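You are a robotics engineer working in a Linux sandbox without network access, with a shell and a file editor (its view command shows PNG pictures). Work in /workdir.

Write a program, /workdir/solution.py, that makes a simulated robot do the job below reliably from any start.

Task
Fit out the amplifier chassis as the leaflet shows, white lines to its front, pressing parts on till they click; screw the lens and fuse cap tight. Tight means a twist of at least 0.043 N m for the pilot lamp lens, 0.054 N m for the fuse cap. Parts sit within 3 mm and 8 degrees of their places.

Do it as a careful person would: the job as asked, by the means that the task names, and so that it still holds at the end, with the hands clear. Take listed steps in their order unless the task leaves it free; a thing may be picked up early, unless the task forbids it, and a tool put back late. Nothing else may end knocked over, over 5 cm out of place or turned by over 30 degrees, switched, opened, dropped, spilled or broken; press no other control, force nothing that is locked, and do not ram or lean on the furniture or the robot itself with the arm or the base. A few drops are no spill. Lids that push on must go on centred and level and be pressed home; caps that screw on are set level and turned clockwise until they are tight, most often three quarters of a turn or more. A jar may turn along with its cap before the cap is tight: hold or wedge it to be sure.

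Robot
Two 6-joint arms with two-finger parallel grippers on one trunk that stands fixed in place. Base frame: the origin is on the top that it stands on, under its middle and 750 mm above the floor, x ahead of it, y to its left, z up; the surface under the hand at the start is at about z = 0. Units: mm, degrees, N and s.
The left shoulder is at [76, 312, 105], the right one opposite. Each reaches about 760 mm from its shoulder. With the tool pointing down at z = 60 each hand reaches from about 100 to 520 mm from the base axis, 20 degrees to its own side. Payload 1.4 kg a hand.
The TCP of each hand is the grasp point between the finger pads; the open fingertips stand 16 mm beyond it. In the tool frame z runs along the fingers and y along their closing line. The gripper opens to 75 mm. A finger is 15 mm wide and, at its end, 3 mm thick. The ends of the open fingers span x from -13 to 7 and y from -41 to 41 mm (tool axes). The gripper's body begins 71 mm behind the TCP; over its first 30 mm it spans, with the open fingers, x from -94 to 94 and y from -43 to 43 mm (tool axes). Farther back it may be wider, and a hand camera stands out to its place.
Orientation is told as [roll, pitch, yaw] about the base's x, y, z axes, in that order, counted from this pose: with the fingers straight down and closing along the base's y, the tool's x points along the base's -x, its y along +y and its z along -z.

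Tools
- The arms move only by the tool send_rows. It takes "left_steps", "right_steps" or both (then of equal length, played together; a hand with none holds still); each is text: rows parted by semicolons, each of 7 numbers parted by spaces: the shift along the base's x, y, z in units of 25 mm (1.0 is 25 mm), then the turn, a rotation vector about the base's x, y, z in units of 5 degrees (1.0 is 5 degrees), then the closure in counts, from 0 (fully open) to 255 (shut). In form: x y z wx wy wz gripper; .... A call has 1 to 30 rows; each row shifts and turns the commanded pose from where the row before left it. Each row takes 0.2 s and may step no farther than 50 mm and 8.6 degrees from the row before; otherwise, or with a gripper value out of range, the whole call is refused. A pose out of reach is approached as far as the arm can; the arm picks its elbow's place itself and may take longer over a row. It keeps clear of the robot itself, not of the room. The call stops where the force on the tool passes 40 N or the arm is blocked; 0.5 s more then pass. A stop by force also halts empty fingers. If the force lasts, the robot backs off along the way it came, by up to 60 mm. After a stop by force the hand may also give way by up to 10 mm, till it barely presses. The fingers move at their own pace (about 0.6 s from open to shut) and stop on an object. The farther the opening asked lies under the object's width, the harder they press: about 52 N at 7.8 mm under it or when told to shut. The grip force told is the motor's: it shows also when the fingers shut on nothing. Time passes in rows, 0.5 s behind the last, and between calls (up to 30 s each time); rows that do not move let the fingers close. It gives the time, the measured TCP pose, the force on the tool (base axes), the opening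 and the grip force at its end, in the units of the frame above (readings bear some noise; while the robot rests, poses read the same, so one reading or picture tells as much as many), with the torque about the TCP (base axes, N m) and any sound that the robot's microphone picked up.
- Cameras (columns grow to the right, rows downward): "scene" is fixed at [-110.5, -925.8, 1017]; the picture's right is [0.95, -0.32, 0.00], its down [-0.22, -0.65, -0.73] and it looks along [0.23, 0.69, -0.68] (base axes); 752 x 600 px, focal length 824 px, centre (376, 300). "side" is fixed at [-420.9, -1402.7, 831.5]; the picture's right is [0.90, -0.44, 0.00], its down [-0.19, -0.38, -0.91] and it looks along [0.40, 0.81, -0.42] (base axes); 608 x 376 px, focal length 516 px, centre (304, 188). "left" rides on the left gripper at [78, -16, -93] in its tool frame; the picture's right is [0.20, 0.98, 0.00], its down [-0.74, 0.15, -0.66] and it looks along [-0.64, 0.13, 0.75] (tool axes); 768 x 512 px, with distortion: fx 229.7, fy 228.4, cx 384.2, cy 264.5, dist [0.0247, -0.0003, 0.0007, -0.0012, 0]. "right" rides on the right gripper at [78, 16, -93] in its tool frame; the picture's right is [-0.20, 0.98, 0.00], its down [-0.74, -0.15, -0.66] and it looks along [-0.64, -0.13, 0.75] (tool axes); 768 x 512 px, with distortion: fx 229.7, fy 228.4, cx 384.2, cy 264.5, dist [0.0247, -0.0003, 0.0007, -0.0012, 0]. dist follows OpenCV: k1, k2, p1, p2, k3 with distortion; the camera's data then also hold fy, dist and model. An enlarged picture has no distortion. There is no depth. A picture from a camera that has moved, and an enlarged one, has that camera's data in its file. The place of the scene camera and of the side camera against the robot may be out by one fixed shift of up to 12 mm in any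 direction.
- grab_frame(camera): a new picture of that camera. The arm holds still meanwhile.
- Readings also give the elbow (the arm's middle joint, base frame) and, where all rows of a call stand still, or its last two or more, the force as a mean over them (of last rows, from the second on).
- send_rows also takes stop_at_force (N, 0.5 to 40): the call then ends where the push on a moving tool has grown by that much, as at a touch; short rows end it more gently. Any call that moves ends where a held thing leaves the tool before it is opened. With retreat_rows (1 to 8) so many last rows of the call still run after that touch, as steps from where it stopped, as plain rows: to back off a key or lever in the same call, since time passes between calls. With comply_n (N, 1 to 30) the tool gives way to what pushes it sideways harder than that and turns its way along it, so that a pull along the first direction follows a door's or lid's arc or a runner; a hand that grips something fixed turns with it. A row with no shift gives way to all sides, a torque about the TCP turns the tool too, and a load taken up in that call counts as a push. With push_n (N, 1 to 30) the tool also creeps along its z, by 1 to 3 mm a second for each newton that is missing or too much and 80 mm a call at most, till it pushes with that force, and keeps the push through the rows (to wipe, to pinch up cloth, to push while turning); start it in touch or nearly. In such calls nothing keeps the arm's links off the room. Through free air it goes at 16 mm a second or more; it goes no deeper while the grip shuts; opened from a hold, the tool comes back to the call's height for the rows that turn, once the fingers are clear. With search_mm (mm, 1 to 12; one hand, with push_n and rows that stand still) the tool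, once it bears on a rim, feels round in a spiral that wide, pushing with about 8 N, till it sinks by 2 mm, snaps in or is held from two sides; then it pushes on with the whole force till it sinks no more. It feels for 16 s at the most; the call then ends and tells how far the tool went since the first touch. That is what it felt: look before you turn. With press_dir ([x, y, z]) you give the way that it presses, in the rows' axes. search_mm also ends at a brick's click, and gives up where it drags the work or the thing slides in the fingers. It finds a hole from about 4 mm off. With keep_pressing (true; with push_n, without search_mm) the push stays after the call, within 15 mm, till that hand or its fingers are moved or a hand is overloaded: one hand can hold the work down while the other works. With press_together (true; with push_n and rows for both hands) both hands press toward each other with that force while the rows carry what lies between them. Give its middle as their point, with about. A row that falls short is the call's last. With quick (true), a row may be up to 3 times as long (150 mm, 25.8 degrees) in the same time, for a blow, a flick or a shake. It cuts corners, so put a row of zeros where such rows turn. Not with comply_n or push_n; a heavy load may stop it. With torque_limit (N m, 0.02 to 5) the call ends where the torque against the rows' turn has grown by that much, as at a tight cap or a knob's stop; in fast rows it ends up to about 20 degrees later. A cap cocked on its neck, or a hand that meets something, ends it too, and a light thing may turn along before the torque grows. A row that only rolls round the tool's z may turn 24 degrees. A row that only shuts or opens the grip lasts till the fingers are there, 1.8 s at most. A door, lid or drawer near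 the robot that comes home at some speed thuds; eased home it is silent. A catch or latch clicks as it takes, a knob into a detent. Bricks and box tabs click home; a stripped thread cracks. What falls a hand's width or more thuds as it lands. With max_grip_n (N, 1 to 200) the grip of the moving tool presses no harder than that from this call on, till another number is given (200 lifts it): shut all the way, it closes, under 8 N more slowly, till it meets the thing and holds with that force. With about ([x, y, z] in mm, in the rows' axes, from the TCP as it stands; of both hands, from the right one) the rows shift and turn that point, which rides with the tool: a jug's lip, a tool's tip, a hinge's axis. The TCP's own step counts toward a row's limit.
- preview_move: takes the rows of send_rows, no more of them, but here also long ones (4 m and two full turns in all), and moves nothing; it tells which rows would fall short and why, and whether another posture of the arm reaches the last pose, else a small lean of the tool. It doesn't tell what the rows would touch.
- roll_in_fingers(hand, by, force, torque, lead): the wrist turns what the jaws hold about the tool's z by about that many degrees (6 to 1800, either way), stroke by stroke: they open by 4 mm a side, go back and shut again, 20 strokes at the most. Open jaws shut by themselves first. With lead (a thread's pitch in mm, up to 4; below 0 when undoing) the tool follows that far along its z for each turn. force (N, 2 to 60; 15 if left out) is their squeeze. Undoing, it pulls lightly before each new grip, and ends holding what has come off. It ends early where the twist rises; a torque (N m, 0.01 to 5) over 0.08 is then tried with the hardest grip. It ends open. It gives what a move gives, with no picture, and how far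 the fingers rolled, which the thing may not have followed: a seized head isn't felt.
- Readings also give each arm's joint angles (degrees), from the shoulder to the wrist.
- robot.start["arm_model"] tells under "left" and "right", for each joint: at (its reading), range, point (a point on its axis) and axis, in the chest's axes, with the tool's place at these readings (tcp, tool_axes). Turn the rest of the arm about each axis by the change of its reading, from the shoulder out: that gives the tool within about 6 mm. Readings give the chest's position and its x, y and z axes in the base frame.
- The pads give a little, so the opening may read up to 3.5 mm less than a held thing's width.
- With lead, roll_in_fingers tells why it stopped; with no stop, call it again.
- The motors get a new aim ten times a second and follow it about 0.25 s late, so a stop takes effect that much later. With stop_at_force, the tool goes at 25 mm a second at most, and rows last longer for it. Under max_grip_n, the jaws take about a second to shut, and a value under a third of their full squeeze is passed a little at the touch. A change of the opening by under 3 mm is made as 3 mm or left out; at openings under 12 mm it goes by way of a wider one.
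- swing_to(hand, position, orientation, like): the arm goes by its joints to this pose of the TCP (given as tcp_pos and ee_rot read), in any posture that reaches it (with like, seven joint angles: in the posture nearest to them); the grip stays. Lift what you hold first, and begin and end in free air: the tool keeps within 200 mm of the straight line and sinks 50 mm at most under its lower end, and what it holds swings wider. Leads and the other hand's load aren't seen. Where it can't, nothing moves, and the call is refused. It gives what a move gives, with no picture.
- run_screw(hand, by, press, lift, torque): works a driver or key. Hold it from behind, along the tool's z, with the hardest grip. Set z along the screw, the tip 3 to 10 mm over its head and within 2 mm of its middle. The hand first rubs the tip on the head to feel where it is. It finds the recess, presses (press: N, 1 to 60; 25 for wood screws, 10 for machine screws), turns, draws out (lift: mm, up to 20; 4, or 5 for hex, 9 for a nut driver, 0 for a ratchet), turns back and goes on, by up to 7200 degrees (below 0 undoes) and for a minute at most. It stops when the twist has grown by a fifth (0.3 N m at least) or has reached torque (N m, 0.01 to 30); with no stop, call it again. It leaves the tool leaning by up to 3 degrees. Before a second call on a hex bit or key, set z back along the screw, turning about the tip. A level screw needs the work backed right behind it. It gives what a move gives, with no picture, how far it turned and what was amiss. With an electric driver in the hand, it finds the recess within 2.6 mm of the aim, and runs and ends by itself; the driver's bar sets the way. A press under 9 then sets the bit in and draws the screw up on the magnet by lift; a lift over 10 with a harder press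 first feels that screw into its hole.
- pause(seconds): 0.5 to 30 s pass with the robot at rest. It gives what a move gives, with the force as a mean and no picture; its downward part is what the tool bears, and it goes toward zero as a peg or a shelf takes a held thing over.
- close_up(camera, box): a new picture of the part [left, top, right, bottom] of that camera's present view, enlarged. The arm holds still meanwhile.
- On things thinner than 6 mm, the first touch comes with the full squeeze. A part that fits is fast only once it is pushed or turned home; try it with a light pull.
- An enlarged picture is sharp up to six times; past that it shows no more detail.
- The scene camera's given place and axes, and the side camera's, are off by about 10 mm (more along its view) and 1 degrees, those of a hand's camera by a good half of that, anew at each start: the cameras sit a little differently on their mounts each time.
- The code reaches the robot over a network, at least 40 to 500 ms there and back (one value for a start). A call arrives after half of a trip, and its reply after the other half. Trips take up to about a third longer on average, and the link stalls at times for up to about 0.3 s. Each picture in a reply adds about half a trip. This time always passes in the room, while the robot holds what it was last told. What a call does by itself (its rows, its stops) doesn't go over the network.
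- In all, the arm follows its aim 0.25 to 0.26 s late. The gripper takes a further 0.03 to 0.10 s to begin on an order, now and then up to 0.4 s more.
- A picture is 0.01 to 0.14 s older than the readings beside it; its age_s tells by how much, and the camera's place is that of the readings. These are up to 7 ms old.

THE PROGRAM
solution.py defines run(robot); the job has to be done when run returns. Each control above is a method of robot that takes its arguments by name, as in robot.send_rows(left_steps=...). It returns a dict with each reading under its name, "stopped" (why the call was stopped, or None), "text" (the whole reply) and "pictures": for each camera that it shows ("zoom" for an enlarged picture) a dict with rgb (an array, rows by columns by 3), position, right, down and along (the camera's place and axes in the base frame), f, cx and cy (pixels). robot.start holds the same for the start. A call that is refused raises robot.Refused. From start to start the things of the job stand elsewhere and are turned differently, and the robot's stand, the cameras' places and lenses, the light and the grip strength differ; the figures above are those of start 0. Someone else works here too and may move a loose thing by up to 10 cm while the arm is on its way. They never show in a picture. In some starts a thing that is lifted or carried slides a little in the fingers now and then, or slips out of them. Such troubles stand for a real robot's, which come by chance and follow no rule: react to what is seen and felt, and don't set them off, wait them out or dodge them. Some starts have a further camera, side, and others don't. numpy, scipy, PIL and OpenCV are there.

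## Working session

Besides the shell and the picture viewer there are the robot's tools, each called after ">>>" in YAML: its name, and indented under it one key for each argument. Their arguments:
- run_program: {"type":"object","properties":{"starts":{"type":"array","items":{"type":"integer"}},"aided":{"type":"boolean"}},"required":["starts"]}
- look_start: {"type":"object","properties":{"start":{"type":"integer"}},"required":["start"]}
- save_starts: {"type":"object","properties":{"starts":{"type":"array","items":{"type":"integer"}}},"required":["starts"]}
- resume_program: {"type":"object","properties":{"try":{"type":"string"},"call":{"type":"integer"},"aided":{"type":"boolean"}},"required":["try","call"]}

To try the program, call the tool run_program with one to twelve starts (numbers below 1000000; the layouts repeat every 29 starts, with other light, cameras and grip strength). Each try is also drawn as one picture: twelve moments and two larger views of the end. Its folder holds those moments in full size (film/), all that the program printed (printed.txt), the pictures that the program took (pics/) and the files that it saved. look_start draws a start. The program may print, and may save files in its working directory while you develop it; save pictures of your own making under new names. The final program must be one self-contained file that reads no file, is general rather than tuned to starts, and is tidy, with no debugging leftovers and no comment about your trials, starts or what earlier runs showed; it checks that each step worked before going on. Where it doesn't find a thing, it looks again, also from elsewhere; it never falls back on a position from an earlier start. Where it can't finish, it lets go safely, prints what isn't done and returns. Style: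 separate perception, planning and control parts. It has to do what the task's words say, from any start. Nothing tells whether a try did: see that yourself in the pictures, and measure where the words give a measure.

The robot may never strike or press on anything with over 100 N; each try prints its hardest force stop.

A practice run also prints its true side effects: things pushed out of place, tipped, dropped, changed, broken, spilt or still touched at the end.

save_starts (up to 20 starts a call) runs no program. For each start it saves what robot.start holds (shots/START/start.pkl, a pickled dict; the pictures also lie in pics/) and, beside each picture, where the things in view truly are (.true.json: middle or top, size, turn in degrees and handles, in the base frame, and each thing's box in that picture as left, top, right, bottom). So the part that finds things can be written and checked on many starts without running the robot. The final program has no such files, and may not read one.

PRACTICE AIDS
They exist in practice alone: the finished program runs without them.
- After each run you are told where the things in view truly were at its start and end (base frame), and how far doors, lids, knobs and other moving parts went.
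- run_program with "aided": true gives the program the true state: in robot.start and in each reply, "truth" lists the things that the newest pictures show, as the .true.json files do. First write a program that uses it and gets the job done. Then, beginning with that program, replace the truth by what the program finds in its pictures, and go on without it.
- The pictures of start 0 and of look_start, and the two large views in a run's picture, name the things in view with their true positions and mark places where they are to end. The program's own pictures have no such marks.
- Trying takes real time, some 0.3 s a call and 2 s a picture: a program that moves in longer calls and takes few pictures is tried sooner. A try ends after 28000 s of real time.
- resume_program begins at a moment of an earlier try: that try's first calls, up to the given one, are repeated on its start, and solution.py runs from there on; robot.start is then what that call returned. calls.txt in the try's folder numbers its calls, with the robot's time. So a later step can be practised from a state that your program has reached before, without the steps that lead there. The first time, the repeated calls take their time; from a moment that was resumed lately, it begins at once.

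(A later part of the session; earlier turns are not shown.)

>>> run_program:
  starts: [120,123,141,41,36,29,70,65,76,99,94,87]
  aided: true

```text
start 120: the program ran to its end; ended at 323 s after 228 calls; force stops 0; side effects: none; picture: runs/024_start120/film.png
truly, at the start (base frame, mm): mains fuse middle [217.0, 447.0, 25.0], turned -90.0 degrees; power tube middle [276.0, 634.0, 24.0], turned 122.0 degrees; power tube middle [331.0, 451.0, 51.0], turned -120.0 degrees; rectifier tube middle [210.0, 726.0, 16.0], turned -83.0 degrees; filter capacitor middle [331.0, 509.0, 46.0], turned -110.0 degrees; preamp tube middle [230.0, 588.0, 19.0], turned -89.0 degrees; preamp tube middle [209.0, 539.0, 19.0], turned 18.0 degrees; preamp tube middle [333.0, 679.0, 10.0], turned 114.0 degrees; tube shield middle [339.0, -135.0, 41.0], turned -90.0 degrees; tube shield middle [305.0, -186.0, 21.0], turned 151.0 degrees; tube shield middle [215.0, -110.0, 21.0], turned -35.0 degrees; fuse cap middle [348.0, -235.0, 22.0], turned 16.0 degrees; pilot lamp lens middle [312.0, -29.0, 17.0], turned -22.0 degrees; amplifier knob middle [231.0, -42.0, 18.0], turned 150.0 degrees; amplifier knob middle [276.0, -95.0, 18.0], turned -125.0 degrees; amplifier knob middle [276.0, -143.0, 18.0], turned -80.0 degrees
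truly, at the end (base frame, mm): mains fuse middle [217.0, 447.0, 25.0], turned -90.0 degrees; power tube middle [310.0, 278.0, 99.0], turned -90.0 degrees; power tube middle [310.0, 340.0, 99.0], turned -90.0 degrees; rectifier tube middle [87.0, 728.0, 15.0], turned 89.0 degrees; filter capacitor middle [331.0, 509.0, 46.0], turned -110.0 degrees; preamp tube middle [230.0, 588.0, 19.0], turned -89.0 degrees; preamp tube middle [209.0, 539.0, 19.0], turned 18.0 degrees; preamp tube middle [333.0, 679.0, 10.0], turned 114.0 degrees; tube shield middle [339.0, -135.0, 41.0], turned -90.0 degrees; tube shield middle [305.0, -186.0, 21.0], turned 151.0 degrees; tube shield middle [215.0, -110.0, 21.0], turned -35.0 degrees; fuse cap middle [348.0, -235.0, 22.0], turned 16.0 degrees; pilot lamp lens middle [312.0, -29.0, 17.0], turned -22.0 degrees; amplifier knob middle [231.0, -42.0, 18.0], turned 150.0 degrees; amplifier knob middle [276.0, -95.0, 18.0], turned -125.0 degrees; amplifier knob middle [276.0, -143.0, 18.0], turned -80.0 degrees
power tube: the fingers met something on their way to the power tube
power tube: the fingers met something on their way to the power tube
rectifier: the fingers met something on their way to the rectifier
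rectifier: the rectifier has slid in the fingers
rectifier: the fingers met something on their way to the rectifier
rectifier: the left arm finds no clear path
rectifier: the left arm finds no clear path
rectifier: the left arm finds no clear path
rectifier: the left arm finds no clear path
rectifier: the left arm finds no clear path
rectifier: the left arm finds no clear path
rectifier: the left arm finds no clear path
rectifier: the left arm finds no clear path
rectifier: the left arm finds no clear path
rectifier: the left arm finds no clear path
rectifier: the left arm finds no clear path
rectifier: the left arm finds no clear path
Stopped: the rectifier could not be fitted.
While clearing away: the left arm finds no clear path.
LEFT ['rectifier socket'] cpu 89 mem 318 real 728

start 123: the program ran to its end; ended at 161 s after 121 calls; force stops 0; side effects: none; picture: runs/024_start123/film.png
truly, at the start (base frame, mm): mains fuse middle [217.0, 297.0, 25.0], turned -90.0 degrees; power tube middle [191.0, 394.0, 24.0], turned 96.0 degrees; power tube middle [331.0, 301.0, 51.0], turned -120.0 degrees; rectifier tube middle [331.0, 475.0, 56.0], turned -75.0 degrees; filter capacitor middle [246.0, 488.0, 25.0], turned -36.0 degrees; preamp tube middle [208.0, 423.0, 19.0], turned -90.0 degrees; preamp tube middle [212.0, 334.0, 19.0], turned -145.0 degrees; preamp tube middle [270.0, 302.0, 42.0], turned -90.0 degrees; tube shield middle [339.0, -285.0, 41.0], turned -90.0 degrees; tube shield middle [339.0, -337.0, 41.0], turned -90.0 degrees; tube shield middle [207.0, -296.0, 21.0], turned 17.0 degrees; fuse cap middle [169.0, -242.0, 22.0], turned 139.0 degrees; pilot lamp lens middle [339.0, -234.0, 17.0], turned -90.0 degrees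; amplifier knob middle [244.0, -197.0, 18.0], turned 147.0 degrees; amplifier knob middle [318.0, -196.0, 18.0], turned 171.0 degrees; amplifier knob middle [276.0, -293.0, 18.0], turned -80.0 degrees
truly, at the end (base frame, mm): mains fuse middle [217.0, 297.0, 25.0], turned -90.0 degrees; power tube middle [191.0, 394.0, 24.0], turned 96.0 degrees; power tube middle [310.0, 190.0, 99.0], turned -91.0 degrees; rectifier tube middle [331.0, 475.0, 56.0], turned -75.0 degrees; filter capacitor middle [246.0, 488.0, 25.0], turned -36.0 degrees; preamp tube middle [208.0, 423.0, 19.0], turned -91.0 degrees; preamp tube middle [212.0, 334.0, 19.0], turned -145.0 degrees; preamp tube middle [270.0, 302.0, 42.0], turned -90.0 degrees; tube shield middle [339.0, -285.0, 41.0], turned -90.0 degrees; tube shield middle [339.0, -337.0, 41.0], turned -90.0 degrees; tube shield middle [207.0, -296.0, 21.0], turned 17.0 degrees; fuse cap middle [169.0, -242.0, 22.0], turned 139.0 degrees; pilot lamp lens middle [339.0, -234.0, 17.0], turned -90.0 degrees; amplifier knob middle [244.0, -197.0, 18.0], turned 147.0 degrees; amplifier knob middle [318.0, -196.0, 18.0], turned 171.0 degrees; amplifier knob middle [276.0, -293.0, 18.0], turned -80.0 degrees
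power tube: the fingers met something on their way to the power tube
power tube: the fingers met something on their way to the power tube
power tube: the fingers met something on their way to the power tube
power tube: the left arm finds no clear path
power tube: the left arm finds no clear path
power tube: the left arm finds no clear path
power tube: the left arm finds no clear path
power tube: the left arm finds no clear path
power tube: the left arm finds no clear path
power tube: the left arm finds no clear path
power tube: the left arm finds no clear path
power tube: the left arm finds no clear path
power tube: the left arm finds no clear path
power tube: the left arm finds no clear path
power tube: the left arm finds no clear path
power tube: the left arm finds no clear path
Stopped: the power tube could not be fitted.
While clearing away: the left arm finds no clear path.
LEFT ['second power socket', 'rectifier socket'] cpu 87 mem 321 real 471

start 141: the program ran to its end; ended at 366 s after 207 calls; force stops 0; side effects: none; picture: runs/024_start141/film.png
truly, at the start (base frame, mm): mains fuse middle [217.0, 347.0, 25.0], turned -90.0 degrees; power tube middle [290.0, 509.0, 24.0], turned -163.0 degrees; power tube middle [414.0, 580.0, 16.0], turned 179.0 degrees; rectifier tube middle [225.0, 532.0, 24.0], turned -30.0 degrees; filter capacitor middle [296.0, 394.0, 45.0], turned 73.0 degrees; preamp tube middle [224.0, 447.0, 19.0], turned 93.0 degrees; preamp tube middle [222.0, 405.0, 19.0], turned -26.0 degrees; preamp tube middle [270.0, 352.0, 42.0], turned -90.0 degrees; tube shield middle [339.0, -235.0, 41.0], turned -90.0 degrees; tube shield middle [331.0, -306.0, 21.0], turned -27.0 degrees; tube shield middle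 [284.0, -344.0, 21.0], turned 81.0 degrees; fuse cap middle [186.0, -181.0, 22.0], turned -134.0 degrees; pilot lamp lens middle [262.0, -138.0, 17.0], turned 111.0 degrees; amplifier knob middle [331.0, -132.0, 18.0], turned -114.0 degrees; amplifier knob middle [332.0, -187.0, 18.0], turned 32.0 degrees; amplifier knob middle [220.0, -294.0, 18.0], turned 4.0 degrees
truly, at the end (base frame, mm): power tube middle [310.0, 240.0, 99.0], turned -91.0 degrees; power tube middle [88.0, 609.0, 39.0], turned 58.0 degrees; rectifier tube middle [225.0, 532.0, 24.0], turned -30.0 degrees; filter capacitor middle [296.0, 394.0, 45.0], turned 73.0 degrees; preamp tube middle [224.0, 447.0, 19.0], turned 93.0 degrees; preamp tube middle [222.0, 405.0, 19.0], turned -26.0 degrees; preamp tube middle [270.0, 352.0, 42.0], turned -90.0 degrees; tube shield middle [339.0, -235.0, 41.0], turned -90.0 degrees; tube shield middle [331.0, -306.0, 21.0], turned -27.0 degrees; tube shield middle [284.0, -344.0, 21.0], turned 81.0 degrees; pilot lamp lens middle [262.0, -138.0, 17.0], turned 111.0 degrees; amplifier knob middle [331.0, -132.0, 18.0], turned -114.0 degrees; amplifier knob middle [332.0, -187.0, 18.0], turned 32.0 degrees; amplifier knob middle [220.0, -294.0, 18.0], turned 4.0 degrees; amplifier knob middle [238.0, -230.0, 18.0], turned -148.0 degrees; amplifier knob middle [179.0, -261.0, 18.0], turned -69.0 degrees
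power tube: no way is found to take a power tube
power tube: no way is found to take a power tube
power tube: no way is found to take a power tube
power tube: no way is found to take a power tube
power tube: no way is found to take a power tube
power tube: no way is found to take a power tube
power tube: no way is found to take a power tube
power tube: no way is found to take a power tube
power tube: no way is found to take a power tube
power tube: no way is found to take a power tube
power tube: no way is found to take a power tube
Stopped: the power tube could not be fitted.
LEFT ['second power socket', 'rectifier socket'] cpu 78 mem 309 real 718

start 41: the program ran to its end; ended at 393 s after 272 calls; force stops 0; side effects: none; picture: runs/024_start41/film.png
truly, at the start (base frame, mm): mains fuse middle [217.0, 447.0, 25.0], turned -90.0 degrees; power tube middle [331.0, 567.0, 51.0], turned -65.0 degrees; power tube middle [331.0, 451.0, 51.0], turned -120.0 degrees; rectifier tube middle [331.0, 625.0, 56.0], turned -75.0 degrees; filter capacitor middle [331.0, 509.0, 46.0], turned -110.0 degrees; preamp tube middle [226.0, 545.0, 19.0], turned -34.0 degrees; preamp tube middle [238.0, 499.0, 19.0], turned -171.0 degrees; preamp tube middle [223.0, 642.0, 19.0], turned -95.0 degrees; tube shield middle [339.0, -135.0, 41.0], turned -90.0 degrees; tube shield middle [339.0, -187.0, 41.0], turned -90.0 degrees; tube shield middle [219.0, -268.0, 20.0], turned -8.0 degrees; fuse cap middle [210.0, -222.0, 22.0], turned 25.0 degrees; pilot lamp lens middle [339.0, -84.0, 17.0], turned -90.0 degrees; amplifier knob middle [292.0, -33.0, 18.0], turned 35.0 degrees; amplifier knob middle [239.0, -101.0, 18.0], turned -29.0 degrees; amplifier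 knob middle [276.0, -143.0, 18.0], turned -80.0 degrees
truly, at the end (base frame, mm): mains fuse middle [217.0, 447.0, 25.0], turned -90.0 degrees; power tube middle [331.0, 567.0, 51.0], turned -65.0 degrees; power tube middle [331.0, 451.0, 51.0], turned -120.0 degrees; rectifier tube middle [331.0, 625.0, 56.0], turned -75.0 degrees; filter capacitor middle [331.0, 509.0, 46.0], turned -110.0 degrees; preamp tube middle [256.0, 313.0, 88.0], turned 102.0 degrees; preamp tube middle [235.0, 498.0, 19.0], turned -172.0 degrees; preamp tube middle [256.0, 365.0, 88.0], turned -55.0 degrees; tube shield middle [256.0, 365.0, 91.0], turned -165.0 degrees; tube shield middle [256.0, 313.0, 91.0], turned -166.0 degrees; tube shield middle [219.0, -268.0, 20.0], turned -8.0 degrees; fuse cap middle [210.0, -222.0, 22.0], turned 25.0 degrees; pilot lamp lens middle [339.0, -84.0, 17.0], turned -90.0 degrees; amplifier knob middle [292.0, -33.0, 18.0], turned 35.0 degrees; amplifier knob middle [239.0, -101.0, 18.0], turned -29.0 degrees; amplifier knob middle [276.0, -143.0, 18.0], turned -80.0 degrees
LEFT [] cpu 62 mem 314 real 829

start 36: the program ran to its end; ended at 683 s after 397 calls; force stops 0; side effects: none; picture: runs/024_start36/film.png
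truly, at the start (base frame, mm): mains fuse middle [217.0, 297.0, 25.0], turned -90.0 degrees; power tube middle [191.0, 394.0, 24.0], turned 96.0 degrees; power tube middle [331.0, 301.0, 51.0], turned -120.0 degrees; rectifier tube middle [331.0, 475.0, 56.0], turned -75.0 degrees; filter capacitor middle [246.0, 488.0, 25.0], turned -36.0 degrees; preamp tube middle [208.0, 423.0, 19.0], turned -90.0 degrees; preamp tube middle [212.0, 334.0, 19.0], turned -145.0 degrees; preamp tube middle [270.0, 302.0, 42.0], turned -90.0 degrees; tube shield middle [339.0, -285.0, 41.0], turned -90.0 degrees; tube shield middle [339.0, -337.0, 41.0], turned -90.0 degrees; tube shield middle [207.0, -296.0, 21.0], turned 17.0 degrees; fuse cap middle [169.0, -242.0, 22.0], turned 139.0 degrees; pilot lamp lens middle [339.0, -234.0, 17.0], turned -90.0 degrees; amplifier knob middle [244.0, -197.0, 18.0], turned 147.0 degrees; amplifier knob middle [318.0, -196.0, 18.0], turned 171.0 degrees; amplifier knob middle [276.0, -293.0, 18.0], turned -80.0 degrees
truly, at the end (base frame, mm): mains fuse middle [217.0, 297.0, 25.0], turned -90.0 degrees; power tube middle [191.0, 394.0, 24.0], turned 96.0 degrees; power tube middle [331.0, 301.0, 51.0], turned -120.0 degrees; rectifier tube middle [331.0, 475.0, 56.0], turned -75.0 degrees; filter capacitor middle [246.0, 488.0, 25.0], turned -36.0 degrees; preamp tube middle [208.0, 423.0, 19.0], turned -90.0 degrees; preamp tube middle [256.0, 163.0, 88.0], turned 145.0 degrees; preamp tube middle [256.0, 215.0, 88.0], turned 179.0 degrees; tube shield middle [256.0, 215.0, 91.0], turned -164.0 degrees; tube shield middle [256.0, 163.0, 91.0], turned 122.0 degrees; tube shield middle [207.0, -296.0, 21.0], turned 17.0 degrees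; fuse cap middle [169.0, -242.0, 22.0], turned 139.0 degrees; pilot lamp lens middle [339.0, -234.0, 17.0], turned -90.0 degrees; amplifier knob middle [244.0, -197.0, 18.0], turned 147.0 degrees; amplifier knob middle [318.0, -196.0, 18.0], turned 171.0 degrees; amplifier knob middle [276.0, -293.0, 18.0], turned -80.0 degrees
LEFT [] cpu 82 mem 309 real 1176

start 29: the program ran to its end; ended at 401 s after 230 calls; force stops 0; side effects: none; picture: runs/024_start29/film.png
truly, at the start (base frame, mm): mains fuse middle [217.0, 347.0, 25.0], turned -90.0 degrees; power tube middle [416.0, 348.0, 16.0], turned -5.0 degrees; power tube middle [417.0, 586.0, 16.0], turned -165.0 degrees; rectifier tube middle [275.0, 530.0, 25.0], turned 125.0 degrees; filter capacitor middle [216.0, 414.0, 25.0], turned 41.0 degrees; preamp tube middle [270.0, 452.0, 42.0], turned -90.0 degrees; preamp tube middle [206.0, 528.0, 19.0], turned -173.0 degrees; preamp tube middle [216.0, 473.0, 19.0], turned -31.0 degrees; tube shield middle [227.0, -267.0, 21.0], turned -52.0 degrees; tube shield middle [339.0, -287.0, 41.0], turned -90.0 degrees; tube shield middle [339.0, -339.0, 41.0], turned -90.0 degrees; fuse cap middle [166.0, -270.0, 22.0], turned 172.0 degrees; pilot lamp lens middle [232.0, -184.0, 17.0], turned 0.0 degrees; amplifier knob middle [327.0, -145.0, 18.0], turned -45.0 degrees; amplifier knob middle [329.0, -224.0, 18.0], turned -97.0 degrees; amplifier knob middle [276.0, -243.0, 18.0], turned -80.0 degrees
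truly, at the end (base frame, mm): mains fuse middle [217.0, 347.0, 25.0], turned -90.0 degrees; power tube middle [416.0, 348.0, 16.0], turned -5.0 degrees; power tube middle [417.0, 586.0, 16.0], turned -165.0 degrees; rectifier tube middle [278.0, 532.0, 25.0], turned 46.0 degrees; filter capacitor middle [217.0, 416.0, 25.0], turned 68.0 degrees; preamp tube middle [256.0, 265.0, 88.0], turned -105.0 degrees; preamp tube middle [201.0, 527.0, 19.0], turned -173.0 degrees; preamp tube middle [256.0, 213.0, 88.0], turned 26.0 degrees; tube shield middle [227.0, -267.0, 21.0], turned -52.0 degrees; tube shield middle [256.0, 265.0, 91.0], turned -33.0 degrees; tube shield middle [256.0, 213.0, 91.0], turned -33.0 degrees; fuse cap middle [166.0, -270.0, 22.0], turned 171.0 degrees; pilot lamp lens middle [232.0, -184.0, 17.0], turned 0.0 degrees; amplifier knob middle [327.0, -145.0, 18.0], turned -45.0 degrees; amplifier knob middle [329.0, -224.0, 18.0], turned -98.0 degrees; amplifier knob middle [276.0, -243.0, 18.0], turned -80.0 degrees
LEFT [] cpu 53 mem 308 real 833

start 70: the program ran to its end; ended at 585 s after 346 calls; force stops 0; side effects: none; picture: runs/024_start70/film.png
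truly, at the start (base frame, mm): mains fuse middle [217.0, 447.0, 25.0], turned -90.0 degrees; power tube middle [331.0, 567.0, 51.0], turned -65.0 degrees; power tube middle [331.0, 451.0, 51.0], turned -120.0 degrees; rectifier tube middle [331.0, 625.0, 56.0], turned -75.0 degrees; filter capacitor middle [331.0, 509.0, 46.0], turned -110.0 degrees; preamp tube middle [226.0, 545.0, 19.0], turned -34.0 degrees; preamp tube middle [238.0, 499.0, 19.0], turned -171.0 degrees; preamp tube middle [223.0, 642.0, 19.0], turned -95.0 degrees; tube shield middle [339.0, -135.0, 41.0], turned -90.0 degrees; tube shield middle [339.0, -187.0, 41.0], turned -90.0 degrees; tube shield middle [219.0, -268.0, 20.0], turned -8.0 degrees; fuse cap middle [210.0, -222.0, 22.0], turned 25.0 degrees; amplifier knob middle [292.0, -33.0, 18.0], turned 35.0 degrees; amplifier knob middle [239.0, -101.0, 18.0], turned -29.0 degrees; amplifier knob middle [276.0, -143.0, 18.0], turned -80.0 degrees; amplifier knob middle [232.0, -152.0, 18.0], turned -149.0 degrees
truly, at the end (base frame, mm): mains fuse middle [201.0, 40.0, 75.0], turned 38.0 degrees; power tube middle [331.0, 567.0, 51.0], turned -65.0 degrees; power tube middle [331.0, 451.0, 51.0], turned -120.0 degrees; rectifier tube middle [331.0, 625.0, 56.0], turned -75.0 degrees; filter capacitor middle [331.0, 509.0, 46.0], turned -110.0 degrees; preamp tube middle [224.0, 547.0, 19.0], turned 142.0 degrees; preamp tube middle [235.0, 498.0, 19.0], turned -172.0 degrees; preamp tube middle [223.0, 637.0, 19.0], turned -98.0 degrees; tube shield middle [339.0, -135.0, 41.0], turned -90.0 degrees; tube shield middle [339.0, -187.0, 41.0], turned -90.0 degrees; tube shield middle [219.0, -269.0, 20.0], turned -8.0 degrees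; fuse cap middle [200.0, 40.0, 83.0], turned 40.0 degrees; pilot lamp lens middle [200.0, 105.0, 67.0], turned 0.0 degrees; amplifier knob middle [292.0, -33.0, 18.0], turned 35.0 degrees; amplifier knob middle [239.0, -101.0, 18.0], turned -28.0 degrees; amplifier knob middle [276.0, -143.0, 18.0], turned -80.0 degrees
fuse: the fuse does not go onto the fuse holder
LEFT [] cpu 51 mem 321 real 1520

start 65: the program ran to its end; ended at 155 s after 83 calls; force stops 0; side effects: none; picture: runs/024_start65/film.png
truly, at the start (base frame, mm): mains fuse middle [217.0, 297.0, 25.0], turned -90.0 degrees; power tube middle [191.0, 394.0, 24.0], turned 96.0 degrees; power tube middle [331.0, 301.0, 51.0], turned -120.0 degrees; rectifier tube middle [331.0, 475.0, 56.0], turned -75.0 degrees; filter capacitor middle [246.0, 488.0, 25.0], turned -36.0 degrees; preamp tube middle [208.0, 423.0, 19.0], turned -90.0 degrees; preamp tube middle [212.0, 334.0, 19.0], turned -145.0 degrees; preamp tube middle [270.0, 302.0, 42.0], turned -90.0 degrees; tube shield middle [339.0, -285.0, 41.0], turned -90.0 degrees; tube shield middle [339.0, -337.0, 41.0], turned -90.0 degrees; tube shield middle [207.0, -296.0, 21.0], turned 17.0 degrees; fuse cap middle [169.0, -242.0, 22.0], turned 139.0 degrees; pilot lamp lens middle [339.0, -234.0, 17.0], turned -90.0 degrees; amplifier knob middle [244.0, -197.0, 18.0], turned 147.0 degrees; amplifier knob middle [318.0, -196.0, 18.0], turned 171.0 degrees; amplifier knob middle [276.0, -293.0, 18.0], turned -80.0 degrees
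truly, at the end (base frame, mm): mains fuse middle [217.0, 297.0, 25.0], turned -90.0 degrees; power tube middle [191.0, 394.0, 24.0], turned 96.0 degrees; power tube middle [331.0, 301.0, 51.0], turned -120.0 degrees; rectifier tube middle [331.0, 475.0, 56.0], turned -75.0 degrees; filter capacitor middle [246.0, 488.0, 25.0], turned -36.0 degrees; preamp tube middle [208.0, 423.0, 19.0], turned -90.0 degrees; preamp tube middle [212.0, 334.0, 19.0], turned -145.0 degrees; preamp tube middle [270.0, 302.0, 42.0], turned -90.0 degrees; tube shield middle [339.0, -285.0, 41.0], turned -90.0 degrees; tube shield middle [339.0, -337.0, 41.0], turned -90.0 degrees; tube shield middle [207.0, -296.0, 21.0], turned 17.0 degrees; fuse cap middle [169.0, -242.0, 22.0], turned 139.0 degrees; pilot lamp lens middle [339.0, -234.0, 17.0], turned -90.0 degrees; amplifier knob middle [244.0, -197.0, 18.0], turned 147.0 degrees; amplifier knob middle [318.0, -196.0, 18.0], turned 171.0 degrees; amplifier knob middle [276.0, -293.0, 18.0], turned -80.0 degrees
fuse: no way is found to take a fuse
fuse: no way is found to take a fuse
fuse: no way is found to take a fuse
fuse: no way is found to take a fuse
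fuse: no way is found to take a fuse
fuse: no way is found to take a fuse
fuse: no way is found to take a fuse
fuse: no way is found to take a fuse
fuse: no way is found to take a fuse
fuse: no way is found to take a fuse
fuse: no way is found to take a fuse
fuse: no way is found to take a fuse
fuse: no way is found to take a fuse
fuse: no way is found to take a fuse
fuse: no way is found to take a fuse
fuse: no way is found to take a fuse
Stopped: the fuse could not be fitted.
LEFT ['fuse holder', 'pilot lamp', 'fuse holder'] cpu 85 mem 312 real 416

start 76: the program ran to its end; ended at 194 s after 95 calls; force stops 0; side effects: none; picture: runs/024_start76/film.png
truly, at the start (base frame, mm): mains fuse middle [217.0, 397.0, 25.0], turned -90.0 degrees; power tube middle [331.0, 517.0, 51.0], turned -65.0 degrees; power tube middle [254.0, 574.0, 25.0], turned 3.0 degrees; rectifier tube middle [331.0, 575.0, 56.0], turned -75.0 degrees; filter capacitor middle [331.0, 459.0, 46.0], turned -110.0 degrees; preamp tube middle [207.0, 435.0, 19.0], turned -42.0 degrees; preamp tube middle [220.0, 516.0, 19.0], turned 17.0 degrees; preamp tube middle [309.0, 397.0, 37.0], turned 137.0 degrees; tube shield middle [339.0, -185.0, 41.0], turned -90.0 degrees; tube shield middle [339.0, -237.0, 41.0], turned -90.0 degrees; tube shield middle [366.0, -307.0, 18.0], turned 111.0 degrees; fuse cap middle [188.0, -131.0, 22.0], turned -105.0 degrees; pilot lamp lens middle [263.0, -88.0, 17.0], turned -40.0 degrees; amplifier knob middle [323.0, -88.0, 18.0], turned -13.0 degrees; amplifier knob middle [228.0, -155.0, 18.0], turned -13.0 degrees; amplifier knob middle [223.0, -229.0, 18.0], turned -94.0 degrees
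truly, at the end (base frame, mm): mains fuse middle [217.0, 397.0, 25.0], turned -90.0 degrees; power tube middle [331.0, 517.0, 51.0], turned -65.0 degrees; power tube middle [254.0, 574.0, 25.0], turned 3.0 degrees; rectifier tube middle [331.0, 575.0, 56.0], turned -75.0 degrees; filter capacitor middle [331.0, 459.0, 46.0], turned -110.0 degrees; preamp tube middle [207.0, 435.0, 19.0], turned -42.0 degrees; preamp tube middle [220.0, 516.0, 19.0], turned 17.0 degrees; preamp tube middle [309.0, 397.0, 37.0], turned 137.0 degrees; tube shield middle [339.0, -185.0, 41.0], turned -90.0 degrees; tube shield middle [339.0, -237.0, 41.0], turned -90.0 degrees; tube shield middle [366.0, -307.0, 18.0], turned 111.0 degrees; fuse cap middle [188.0, -131.0, 22.0], turned -105.0 degrees; pilot lamp lens middle [263.0, -88.0, 17.0], turned -40.0 degrees; amplifier knob middle [323.0, -88.0, 18.0], turned -13.0 degrees; amplifier knob middle [228.0, -155.0, 18.0], turned -13.0 degrees; amplifier knob middle [223.0, -229.0, 18.0], turned -94.0 degrees
fuse: no way is found to take a fuse
fuse: no way is found to take a fuse
fuse: no way is found to take a fuse
fuse: no way is found to take a fuse
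fuse: no way is found to take a fuse
fuse: no way is found to take a fuse
fuse: no way is found to take a fuse
fuse: no way is found to take a fuse
fuse: no way is found to take a fuse
fuse: no way is found to take a fuse
fuse: no way is found to take a fuse
fuse: no way is found to take a fuse
fuse: no way is found to take a fuse
fuse: no way is found to take a fuse
fuse: no way is found to take a fuse
fuse: no way is found to take a fuse
Stopped: the fuse could not be fitted.
LEFT ['fuse holder', 'pilot lamp', 'fuse holder'] cpu 77 mem 322 real 425

start 99: the program ran to its end; ended at 128 s after 96 calls; force stops 0; side effects: none; picture: runs/024_start99/film.png
truly, at the start (base frame, mm): mains fuse middle [217.0, 447.0, 25.0], turned -90.0 degrees; power tube middle [331.0, 567.0, 51.0], turned -65.0 degrees; power tube middle [331.0, 451.0, 51.0], turned -120.0 degrees; rectifier tube middle [331.0, 625.0, 56.0], turned -75.0 degrees; filter capacitor middle [331.0, 509.0, 46.0], turned -110.0 degrees; preamp tube middle [226.0, 545.0, 19.0], turned -34.0 degrees; preamp tube middle [238.0, 499.0, 19.0], turned -171.0 degrees; preamp tube middle [223.0, 642.0, 19.0], turned -95.0 degrees; tube shield middle [339.0, -135.0, 41.0], turned -90.0 degrees; tube shield middle [339.0, -187.0, 41.0], turned -90.0 degrees; tube shield middle [219.0, -268.0, 20.0], turned -8.0 degrees; fuse cap middle [210.0, -222.0, 22.0], turned 25.0 degrees; pilot lamp lens middle [339.0, -84.0, 17.0], turned -90.0 degrees; amplifier knob middle [292.0, -33.0, 18.0], turned 35.0 degrees; amplifier knob middle [239.0, -101.0, 18.0], turned -29.0 degrees; amplifier knob middle [276.0, -143.0, 18.0], turned -80.0 degrees
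truly, at the end (base frame, mm): power tube middle [331.0, 567.0, 51.0], turned -65.0 degrees; power tube middle [331.0, 451.0, 51.0], turned -120.0 degrees; rectifier tube middle [331.0, 625.0, 56.0], turned -75.0 degrees; filter capacitor middle [331.0, 509.0, 46.0], turned -110.0 degrees; preamp tube middle [224.0, 547.0, 19.0], turned 142.0 degrees; preamp tube middle [235.0, 498.0, 19.0], turned -172.0 degrees; preamp tube middle [222.0, 637.0, 19.0], turned -98.0 degrees; tube shield middle [339.0, -135.0, 41.0], turned -90.0 degrees; tube shield middle [339.0, -187.0, 41.0], turned -90.0 degrees; tube shield middle [219.0, -268.0, 20.0], turned -8.0 degrees; fuse cap middle [210.0, -222.0, 22.0], turned 25.0 degrees; pilot lamp lens middle [339.0, -84.0, 17.0], turned -90.0 degrees; amplifier knob middle [284.0, -46.0, 18.0], turned 78.0 degrees; amplifier knob middle [239.0, -101.0, 18.0], turned -29.0 degrees; amplifier knob middle [276.0, -143.0, 18.0], turned -80.0 degrees; amplifier knob middle [232.0, -152.0, 18.0], turned -149.0 degrees
red knob: a pose is out of the left arm's reach
red knob: a pose is out of the left arm's reach
red knob: a pose is out of the left arm's reach
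red knob: a pose is out of the left arm's reach
red knob: a pose is out of the left arm's reach
red knob: a pose is out of the left arm's reach
red knob: a pose is out of the left arm's reach
red knob: a pose is out of the left arm's reach
red knob: a pose is out of the left arm's reach
red knob: a pose is out of the left arm's reach
red knob: a pose is out of the left arm's reach
red knob: a pose is out of the left arm's reach
red knob: a pose is out of the left arm's reach
red knob: a pose is out of the left arm's reach
red knob: a pose is out of the left arm's reach
red knob: a pose is out of the left arm's reach
Stopped: the red knob could not be fitted.
LEFT ['shaft 1', 'shaft 2', 'shaft 3', 'shaft 4'] cpu 44 mem 315 real 327

start 94: the program ran to its end; ended at 464 s after 314 calls; force stops 1, the hardest at 40 N; side effects: none; picture: runs/024_start94/film.png
truly, at the start (base frame, mm): mains fuse middle [217.0, 297.0, 25.0], turned -90.0 degrees; power tube middle [191.0, 394.0, 24.0], turned 96.0 degrees; power tube middle [331.0, 301.0, 51.0], turned -120.0 degrees; rectifier tube middle [331.0, 475.0, 56.0], turned -75.0 degrees; filter capacitor middle [246.0, 488.0, 25.0], turned -36.0 degrees; preamp tube middle [208.0, 423.0, 19.0], turned -90.0 degrees; preamp tube middle [212.0, 334.0, 19.0], turned -145.0 degrees; preamp tube middle [270.0, 302.0, 42.0], turned -90.0 degrees; tube shield middle [339.0, -285.0, 41.0], turned -90.0 degrees; tube shield middle [339.0, -337.0, 41.0], turned -90.0 degrees; tube shield middle [207.0, -296.0, 21.0], turned 17.0 degrees; fuse cap middle [169.0, -242.0, 22.0], turned 139.0 degrees; pilot lamp lens middle [339.0, -234.0, 17.0], turned -90.0 degrees; amplifier knob middle [244.0,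 -197.0, 18.0], turned 147.0 degrees; amplifier knob middle [318.0, -196.0, 18.0], turned 171.0 degrees; amplifier knob middle [276.0, -293.0, 18.0], turned -80.0 degrees
truly, at the end (base frame, mm): mains fuse middle [217.0, 297.0, 25.0], turned -90.0 degrees; power tube middle [191.0, 394.0, 25.0], turned 96.0 degrees; power tube middle [331.0, 301.0, 51.0], turned -120.0 degrees; rectifier tube middle [331.0, 475.0, 56.0], turned -75.0 degrees; filter capacitor middle [246.0, 488.0, 25.0], turned -36.0 degrees; preamp tube middle [208.0, 423.0, 19.0], turned -90.0 degrees; preamp tube middle [211.0, 334.0, 19.0], turned -145.0 degrees; preamp tube middle [270.0, 302.0, 42.0], turned -90.0 degrees; tube shield middle [339.0, -285.0, 41.0], turned -90.0 degrees; tube shield middle [339.0, -337.0, 41.0], turned -90.0 degrees; tube shield middle [207.0, -296.0, 21.0], turned 17.0 degrees; fuse cap middle [168.0, -251.0, 22.0], turned 132.0 degrees; pilot lamp lens middle [258.0, -272.0, 17.0], turned -71.0 degrees; amplifier knob middle [174.0, -229.0, 18.0], turned 163.0 degrees; amplifier knob middle [200.0, 119.0, 71.0], turned -92.0 degrees; amplifier knob middle [200.0, 167.0, 71.0], turned -91.0 degrees
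red knob: the fingers met something on their way to the red knob
red knob: the fingers met something on their way to the red knob
red knob: the fingers met something on their way to the red knob
red knob: the fingers met something on their way to the red knob
red knob: the fingers met something on their way to the red knob
red knob: the fingers met something on their way to the red knob
red knob: the red knob has left the fingers
black knob: the black knob has slid in the fingers
black knob: no place is found for the black knob
black knob: no place is found for the black knob
LEFT [] cpu 82 mem 320 real 978

start 87: the program ran to its end; ended at 271 s after 153 calls; force stops 0; side effects: none; picture: runs/024_start87/film.png
truly, at the start (base frame, mm): mains fuse middle [217.0, 347.0, 25.0], turned -90.0 degrees; power tube middle [416.0, 348.0, 16.0], turned -5.0 degrees; power tube middle [417.0, 586.0, 16.0], turned -165.0 degrees; rectifier tube middle [275.0, 530.0, 25.0], turned 125.0 degrees; filter capacitor middle [216.0, 414.0, 25.0], turned 41.0 degrees; preamp tube middle [270.0, 452.0, 42.0], turned -90.0 degrees; preamp tube middle [206.0, 528.0, 19.0], turned -173.0 degrees; preamp tube middle [216.0, 473.0, 19.0], turned -31.0 degrees; tube shield middle [227.0, -267.0, 21.0], turned -52.0 degrees; tube shield middle [339.0, -287.0, 41.0], turned -90.0 degrees; tube shield middle [339.0, -339.0, 41.0], turned -90.0 degrees; fuse cap middle [166.0, -270.0, 22.0], turned 172.0 degrees; pilot lamp lens middle [232.0, -184.0, 17.0], turned 0.0 degrees; amplifier knob middle [327.0, -145.0, 18.0], turned -45.0 degrees; amplifier knob middle [329.0, -224.0, 18.0], turned -97.0 degrees; amplifier knob middle [276.0, -243.0, 18.0],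 turned -80.0 degrees
truly, at the end (base frame, mm): mains fuse middle [217.0, 347.0, 25.0], turned -90.0 degrees; power tube middle [416.0, 348.0, 16.0], turned -5.0 degrees; power tube middle [417.0, 586.0, 16.0], turned -165.0 degrees; rectifier tube middle [272.0, 528.0, 25.0], turned -155.0 degrees; filter capacitor middle [215.0, 412.0, 25.0], turned -112.0 degrees; preamp tube middle [270.0, 452.0, 42.0], turned -90.0 degrees; preamp tube middle [201.0, 527.0, 19.0], turned -173.0 degrees; preamp tube middle [220.0, 468.0, 19.0], turned -49.0 degrees; tube shield middle [227.0, -267.0, 21.0], turned -52.0 degrees; tube shield middle [339.0, -287.0, 41.0], turned -90.0 degrees; tube shield middle [339.0, -339.0, 41.0], turned -90.0 degrees; fuse cap middle [166.0, -270.0, 22.0], turned 171.0 degrees; pilot lamp lens middle [232.0, -184.0, 17.0], turned 0.0 degrees; amplifier knob middle [200.0, 265.0, 72.0], turned -91.0 degrees; amplifier knob middle [329.0, -224.0, 18.0], turned -98.0 degrees; amplifier knob middle [276.0, -243.0, 18.0], turned -80.0 degrees
Stopped: the red knob is on the shaft 1, but not home.
LEFT ['shaft 1', 'shaft 2', 'shaft 3', 'shaft 4'] cpu 45 mem 320 real 680
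```

```bash
cd /workdir; grep -v "no clear path\|TAKE.*\(x\)$" runs/024_start120/log.txt | cut -c1-200 | head -120
```

```text
   1     2    > left joints allow a turn about the tool's z of: [40.0, -220.0]
   2     4    > right joints allow a turn about the tool's z of: [130.0, -130.0]
   3     7    > left joints allow a turn about the tool's z of: [130.0, -130.0]
   5    12    > left joints allow a turn about the tool's z of: [50.0, -200.0]
   8    16    > left joints allow a turn about the tool's z of: [80.0, -160.0]
  11    20    > left joints allow a turn about the tool's z of: [50.0, -200.0]
  14    23    > left joints allow a turn about the tool's z of: [50.0, -200.0]
  17    25    > left joints allow a turn about the tool's z of: [30.0, -210.0]
  21    28    > left joints allow a turn about the tool's z of: [10.0, -230.0]
  25    30    > left joints allow a turn about the tool's z of: [10.0, -230.0]
  28    32    > left joints allow a turn about the tool's z of: [0.0, -240.0]
  31    34    > left joints allow a turn about the tool's z of: [0.0, -240.0]
  34    37    > left joints allow a turn about the tool's z of: [10.0, -230.0]
  37    38    > left joints allow a turn about the tool's z of: [20.0, -220.0]
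  40    41    > left joints allow a turn about the tool's z of: [40.0, -210.0]
  43    66    > left joints allow a turn about the tool's z of: [130.0, -130.0]
  43    66    travel off 2.2/0.3 24s [12.5 -27.6 107.3 80.5 0.2 0.2] [12. -28. 108. 80. 0. 0.]
  43    66 SURVEY left [-0.2 -0.2 1.3 -1.1 -0.9 -1.5] missing {} cpu 28 mem 318 real 200
  43    66      power tub [ 17.2 434.2 24.7] t93.6 l-48? | err [0.5 0.2 0.7] t93 sc206
  43    66      capacitor [ 72. 309. 46.4] t0.0 l161 | err [0.3 0. 0.4] t0 dl1 sc197
  43    66      power tub [ 72.1 251.1 51.9] t0.0 l150 | err [0.4 0.1 0.9] t0 dl-0 sc192
  43    66      preamp tu [-29.3 387.8 19.6] t90.8 | err [ 0. -0.2 0.6] t90 sc124
  43    66      preamp tu [-49.7 338.8 19.3] t89.7 | err [ 0.6 -0.2 0.3] t90 sc112
  43    66      rectifier [-49.3 526.4 14.8] t92.3 l-75 | err [ 0. 0.4 -1.2] t92 sc143
  43    66      preamp tu [ 74.2 479.2 10.6] t91.5 | err [0.5 0.2 0.6] t90 sc88
  43    66      fuse [-41.8 247. 24.9] t0.0 | err [ 0.5 0. -0.1] t0 sc27
  44    68    > right joints allow a turn about the tool's z of: [60.0, -180.0]
  46    72    > right joints allow a turn about the tool's z of: [10.0, -230.0]
  49    79    > right joints allow a turn about the tool's z of: [180.0, -50.0]
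  52    86    > right joints allow a turn about the tool's z of: [10.0, -230.0]
  55    88    > right joints allow a turn about the tool's z of: [10.0, -230.0]
  59    91    > right joints allow a turn about the tool's z of: [30.0, -210.0]
  63    93    > right joints allow a turn about the tool's z of: [60.0, -180.0]
  67    96    > right joints allow a turn about the tool's z of: [100.0, -150.0]
  70    99    > right joints allow a turn about the tool's z of: [40.0, -200.0]
  73   101    > right joints allow a turn about the tool's z of: [20.0, -220.0]
  76   103    > right joints allow a turn about the tool's z of: [0.0, -240.0]
  79   117    > right joints allow a turn about the tool's z of: [130.0, -130.0]
  79   117 SURVEY right [0.2 -0.4 0.6 -1. 1.6 2.4] missing {} cpu 42 mem 318 real 332
  79   117      shield [ -43.3 -310.3 22.6] t88.9 | err [ 1. -0.3 1.6] t90 sc184
  79   117      shield [ 46.7 -385.9 23. ] t89.5 | err [1. 0.1 2. ] t90 sc184
  79   117      red knob [ -27.6 -242.4 19.7] t0.0 l60 | err [ 0.7 -0.4 1.7] t0 dl0 sc127
  79   117      black kno [ 17.5 -295.3 19.8] t0.0 l145 | err [ 0.8 -0.3 1.8] t0 dl0 sc126
  79   117      black kno [ 17.6 -343.1 19.6] t0.0 l-169 | err [ 0.9 -0.1 1.6] t0 dl1 sc124
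  79   117      black kno [ -19.5 -401. 19.1] t0.0 l-13 sc114
  79   117      red knob [-100.4 -359.3 19.3] t0.0 l-117 sc101
  79   117      shield [ 80.7 -334.9 41.2] t0.0 | err [1. 0.1 0.2] t0 sc95
  79   117      pilot lam [ 53.1 -229.4 19.2] t0.0 | err [ 0.4 -0.4 2.2] t0 sc86
  79   117      fuse cap [ 89.5 -434.9 21.6] t0.0 | err [ 0.8 0.1 -0.4] t0 sc63
  79   117 SEAT first power socket power tube cpu 42 mem 318 real 332
  79   117  TAKE left SEAT c4.0 [72.1 251.1 51.9] t0 lean12 h51 gap28 tool12>12 to [51. 140. 61.] t0
  80   120    > left joints allow a turn about the tool's z of: [40.0, -210.0]
  82   120   again #16 cam0.3 True moved 1.4 like 0.75 power tub [ 72.8 250.7 50.7] t0.0 l150 | err [ 1.1 -0.3 -0.3] t0 dl-0
  83   122    > left joints allow a turn about the tool's z of: [40.0, -210.0]
  84   124    > left joints allow a turn about the tool's z of: [40.0, -200.0]
  85   124    > left joints allow a turn about the tool's z of: [40.0, -200.0]
  85   124     settle 2.5/0.4 > 1.2/0.3 in 1
  86   126    > left joints allow a turn about the tool's z of: [40.0, -200.0]
  86   126   grip moved [-0.1 0.6 1.1] foot[72.8 250.7 12.2] t0.0 F[-0.5 0.6 1.3] Mz0.02 gap27.2 g58 aim[0.1 0.1 -0.2]
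  87   127    > left joints allow a turn about the tool's z of: [40.0, -200.0]
  87   127   taken True foot[70.5 249. 32.8] t0.6 F[1. 0.1 -0.5] Mz0.02 gap27.2 g58 aim[1.5 1.3 4.4]
  88   130    > left joints allow a turn about the tool's z of: [90.0, -150.0]
  90   130   inhand #17 cam0.5  by [0. 0.7 0.1] like 0.64 power tub [ 52.3 142.6 121.7] t0.5 l-180 | err [ 0.6 -0.4 0.7] t1 dl-1
  91   132    > left joints allow a turn about the tool's z of: [90.0, -150.0]
  92   132    > left joints allow a turn about the tool's z of: [90.0, -150.0]
  93   133    > left joints allow a turn about the tool's z of: [90.0, -150.0]
  94   134    > left joints allow a turn about the tool's z of: [90.0, -150.0]
  95   135    > left joints allow a turn about the tool's z of: [90.0, -150.0]
  95   135     glide 1 foot[53.2 140. 72.3] t0.6 F[0.2 1. 4. ] Mz0.04 gap27.2 g58 aim[-1.8 0.1 -6.3]
  96   141    > left joints allow a turn about the tool's z of: [90.0, -150.0]
  96   141     glide 26 foot[50.7 140.3 67. ] t0.3 F[1.3 -0.4 0.3] Mz0.01 gap27.2 g58 aim[0.1 -0.1 -1.7]
  96   141   slip_past True
  97   143    > left joints allow a turn about the tool's z of: [90.0, -150.0]
  97   143   press 12 foot[49.1 140.4 61.4] t1.3 F[-1. 0.1 5.9] Mz-0.02 gap27.2 g58 aim[-11.1 -2.4 -11.7] 
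  98   144    > left joints allow a turn about the tool's z of: [90.0, -150.0]
  98   144   press 20 foot[49.1 139.9 60.4] t0.8 F[0.5 0. 18.1] Mz0.06 gap27.2 g58 aim[-19.7 -3.9 -26.8] 
  99   145    > left joints allow a turn about the tool's z of: [90.0, -150.0]
  99   145   press 28 foot[46.9 139.7 56.2] t1.6 F[0. -0.8 23. ] Mz0.01 gap27.2 g58 aim[-27.7 -5.2 -33.7] 
 100   146    > left joints allow a turn about the tool's z of: [90.0, -150.0] | heard: snap
 100   146   press 35 foot[46.5 138.8 54.5] t1.6 F[0.6 1.2 32.8] Mz-0.03 gap27.2 g58 aim[-36.6 -6. -44.1] CLICK
 101   149    > left joints allow a turn about the tool's z of: [90.0, -150.0]
 102   150    > left joints allow a turn about the tool's z of: [90.0, -150.0]
 102   150   release foot[50.4 140.3 60.7] t0.3 F[1.3 0.7 5.2] Mz-0.04 gap27.2 g58 aim[0.5 -0.6 -6.2] moved [-0.2 -0.3 0.2]
 103   152    > left joints allow a turn about the tool's z of: [90.0, -150.0]
 105   152   onseat #18 cam0.2 True like 0.69 power tub [ 51. 140. 99.5] t0.0 l-179 | err [0.3 0. 0.5] t0 dl1
 105   152 SEAT second power socket power tube cpu 43 mem 318 real 432
 105   152  TAKE left park c40.2 [17.2 434.2 24.7] t94 lean90 h18 gap32 tool10>0 to [-131.5 520. 16. ] t90
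 106   158    > left joints allow a turn about the tool's z of: [110.0, -130.0]
 108   158   again #19 cam0.2 True moved 0.7 like 1.01 power tub [ 17.4 434.7 24.2] t91.7 l-48? | err [0.7 0.7 0.2] t93
 109   159    > left joints allow a turn about the tool's z of: [110.0, -130.0]
 110   160    > left joints allow a turn about the tool's z of: [110.0, -130.0]
 111   162    > left joints allow a turn about the tool's z of: [110.0, -130.0]
 111   162 PRINT power tube: the fingers met something on their way to the power tube
 111   162  TAKE left park c41.4 [17.4 434.7 24.2] t92 lean105 h43 gap28 tool15>21 to [-131.5 520. 16. ] t90
 112   165    > left joints allow a turn about the tool's z of: [100.0, -140.0]
 114   165   again #20 cam0.5 True moved 0.3 like 0.96 power tub [ 17.7 434.7 24.3] t91.5 l-47? | err [1. 0.7 0.3] t93
 115   166    > left joints allow a turn about the tool's z of: [100.0, -140.0]
 116   167    > left joints allow a turn about the tool's z of: [100.0, -140.0]
 117   168    > left joints allow a turn about the tool's z of: [100.0, -140.0]
 117   168     settle 3.7/0.6 > 2.5/0.2 in 2
 118   169    > left joints allow a turn about the tool's z of: [100.0, -140.0]
 118   169 PRINT power tube: the fingers met something on their way to the power tube
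 118   169  TAKE left park c41.2 [17.7 434.7 24.3] t91 lean90 h18 gap32 tool4>0 to [-131.5 520. 16. ] t90
 119   173    > left joints allow a turn about the tool's z of: [100.0, -140.0]
 121   173   again #21 cam0.4 True moved 0.8 like 1.02 power tub [ 17. 434.3 24.6] t91.6 l-48? | err [0.3 0.3 0.6] t93
 122   174    > left joints allow a turn about the tool's z of: [100.0, -140.0]
 123   176    > left joints allow a turn about the tool's z of: [100.0, -140.0]
 124   177    > left joints allow a turn about the tool's z of: [100.0, -140.0]
 124   177     settle 2.6/0.4 > 1.7/0.3 in 1
 125   178    > left joints allow a turn about the tool's z of: [100.0, -140.0]
 125   178   grip moved [0.1 -0.3 -0.2] foot[-10.2 407.1 25.7] t91.6 F[-0.6 -0.2 1.3] Mz0.02 gap31.0 g58 aim[0.1 -0.4 1. ]
 126   181    > left joints allow a turn about the tool's z of: [100.0, -140.0]
 126   181   taken True foot[-21.5 426.1 45.7] t92.3 F[-1.2 -2.1 -1.4] Mz-0.01 gap31.0 g58 aim[-1.5 3.1 5.6]
 127   186    > left joints allow a turn about the tool's z of: [210.0, -20.0]
 127   186    travel off 5.9/0.6 5s [89.7 34.7 76.9 67.4 -0.5 -89.1] [90. 34.6 78.5 65.9 0.1 -88.8]
 129   186   inhand #22 cam0.2  by [-2.1 -0.2 0.9] like 0.73 power tub [-172.9 520.9 37.1] t90.2 l89? | err [ 0.4 -0.1 0.1] t90
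 130   189    > left joints allow a turn about the tool's z of: [210.0, -20.0]
 130   189     glide 1 foot[-132.9 520.6 15.4] t90.3 F[-0.1 -0.6 2.1] Mz-0.02 gap31.0 g57 aim[1.4 -0.7 -3.4]
 131   190    > left joints allow a turn about the tool's z of: [210.0, -20.0]
 131   190     glide 1 foot[-133.1 520.5 15.7] t90.3 F[-0.5 -0.5 1. ] Mz0.00 gap31.0 g57 aim[1.7 -0.6 -0.6]
```

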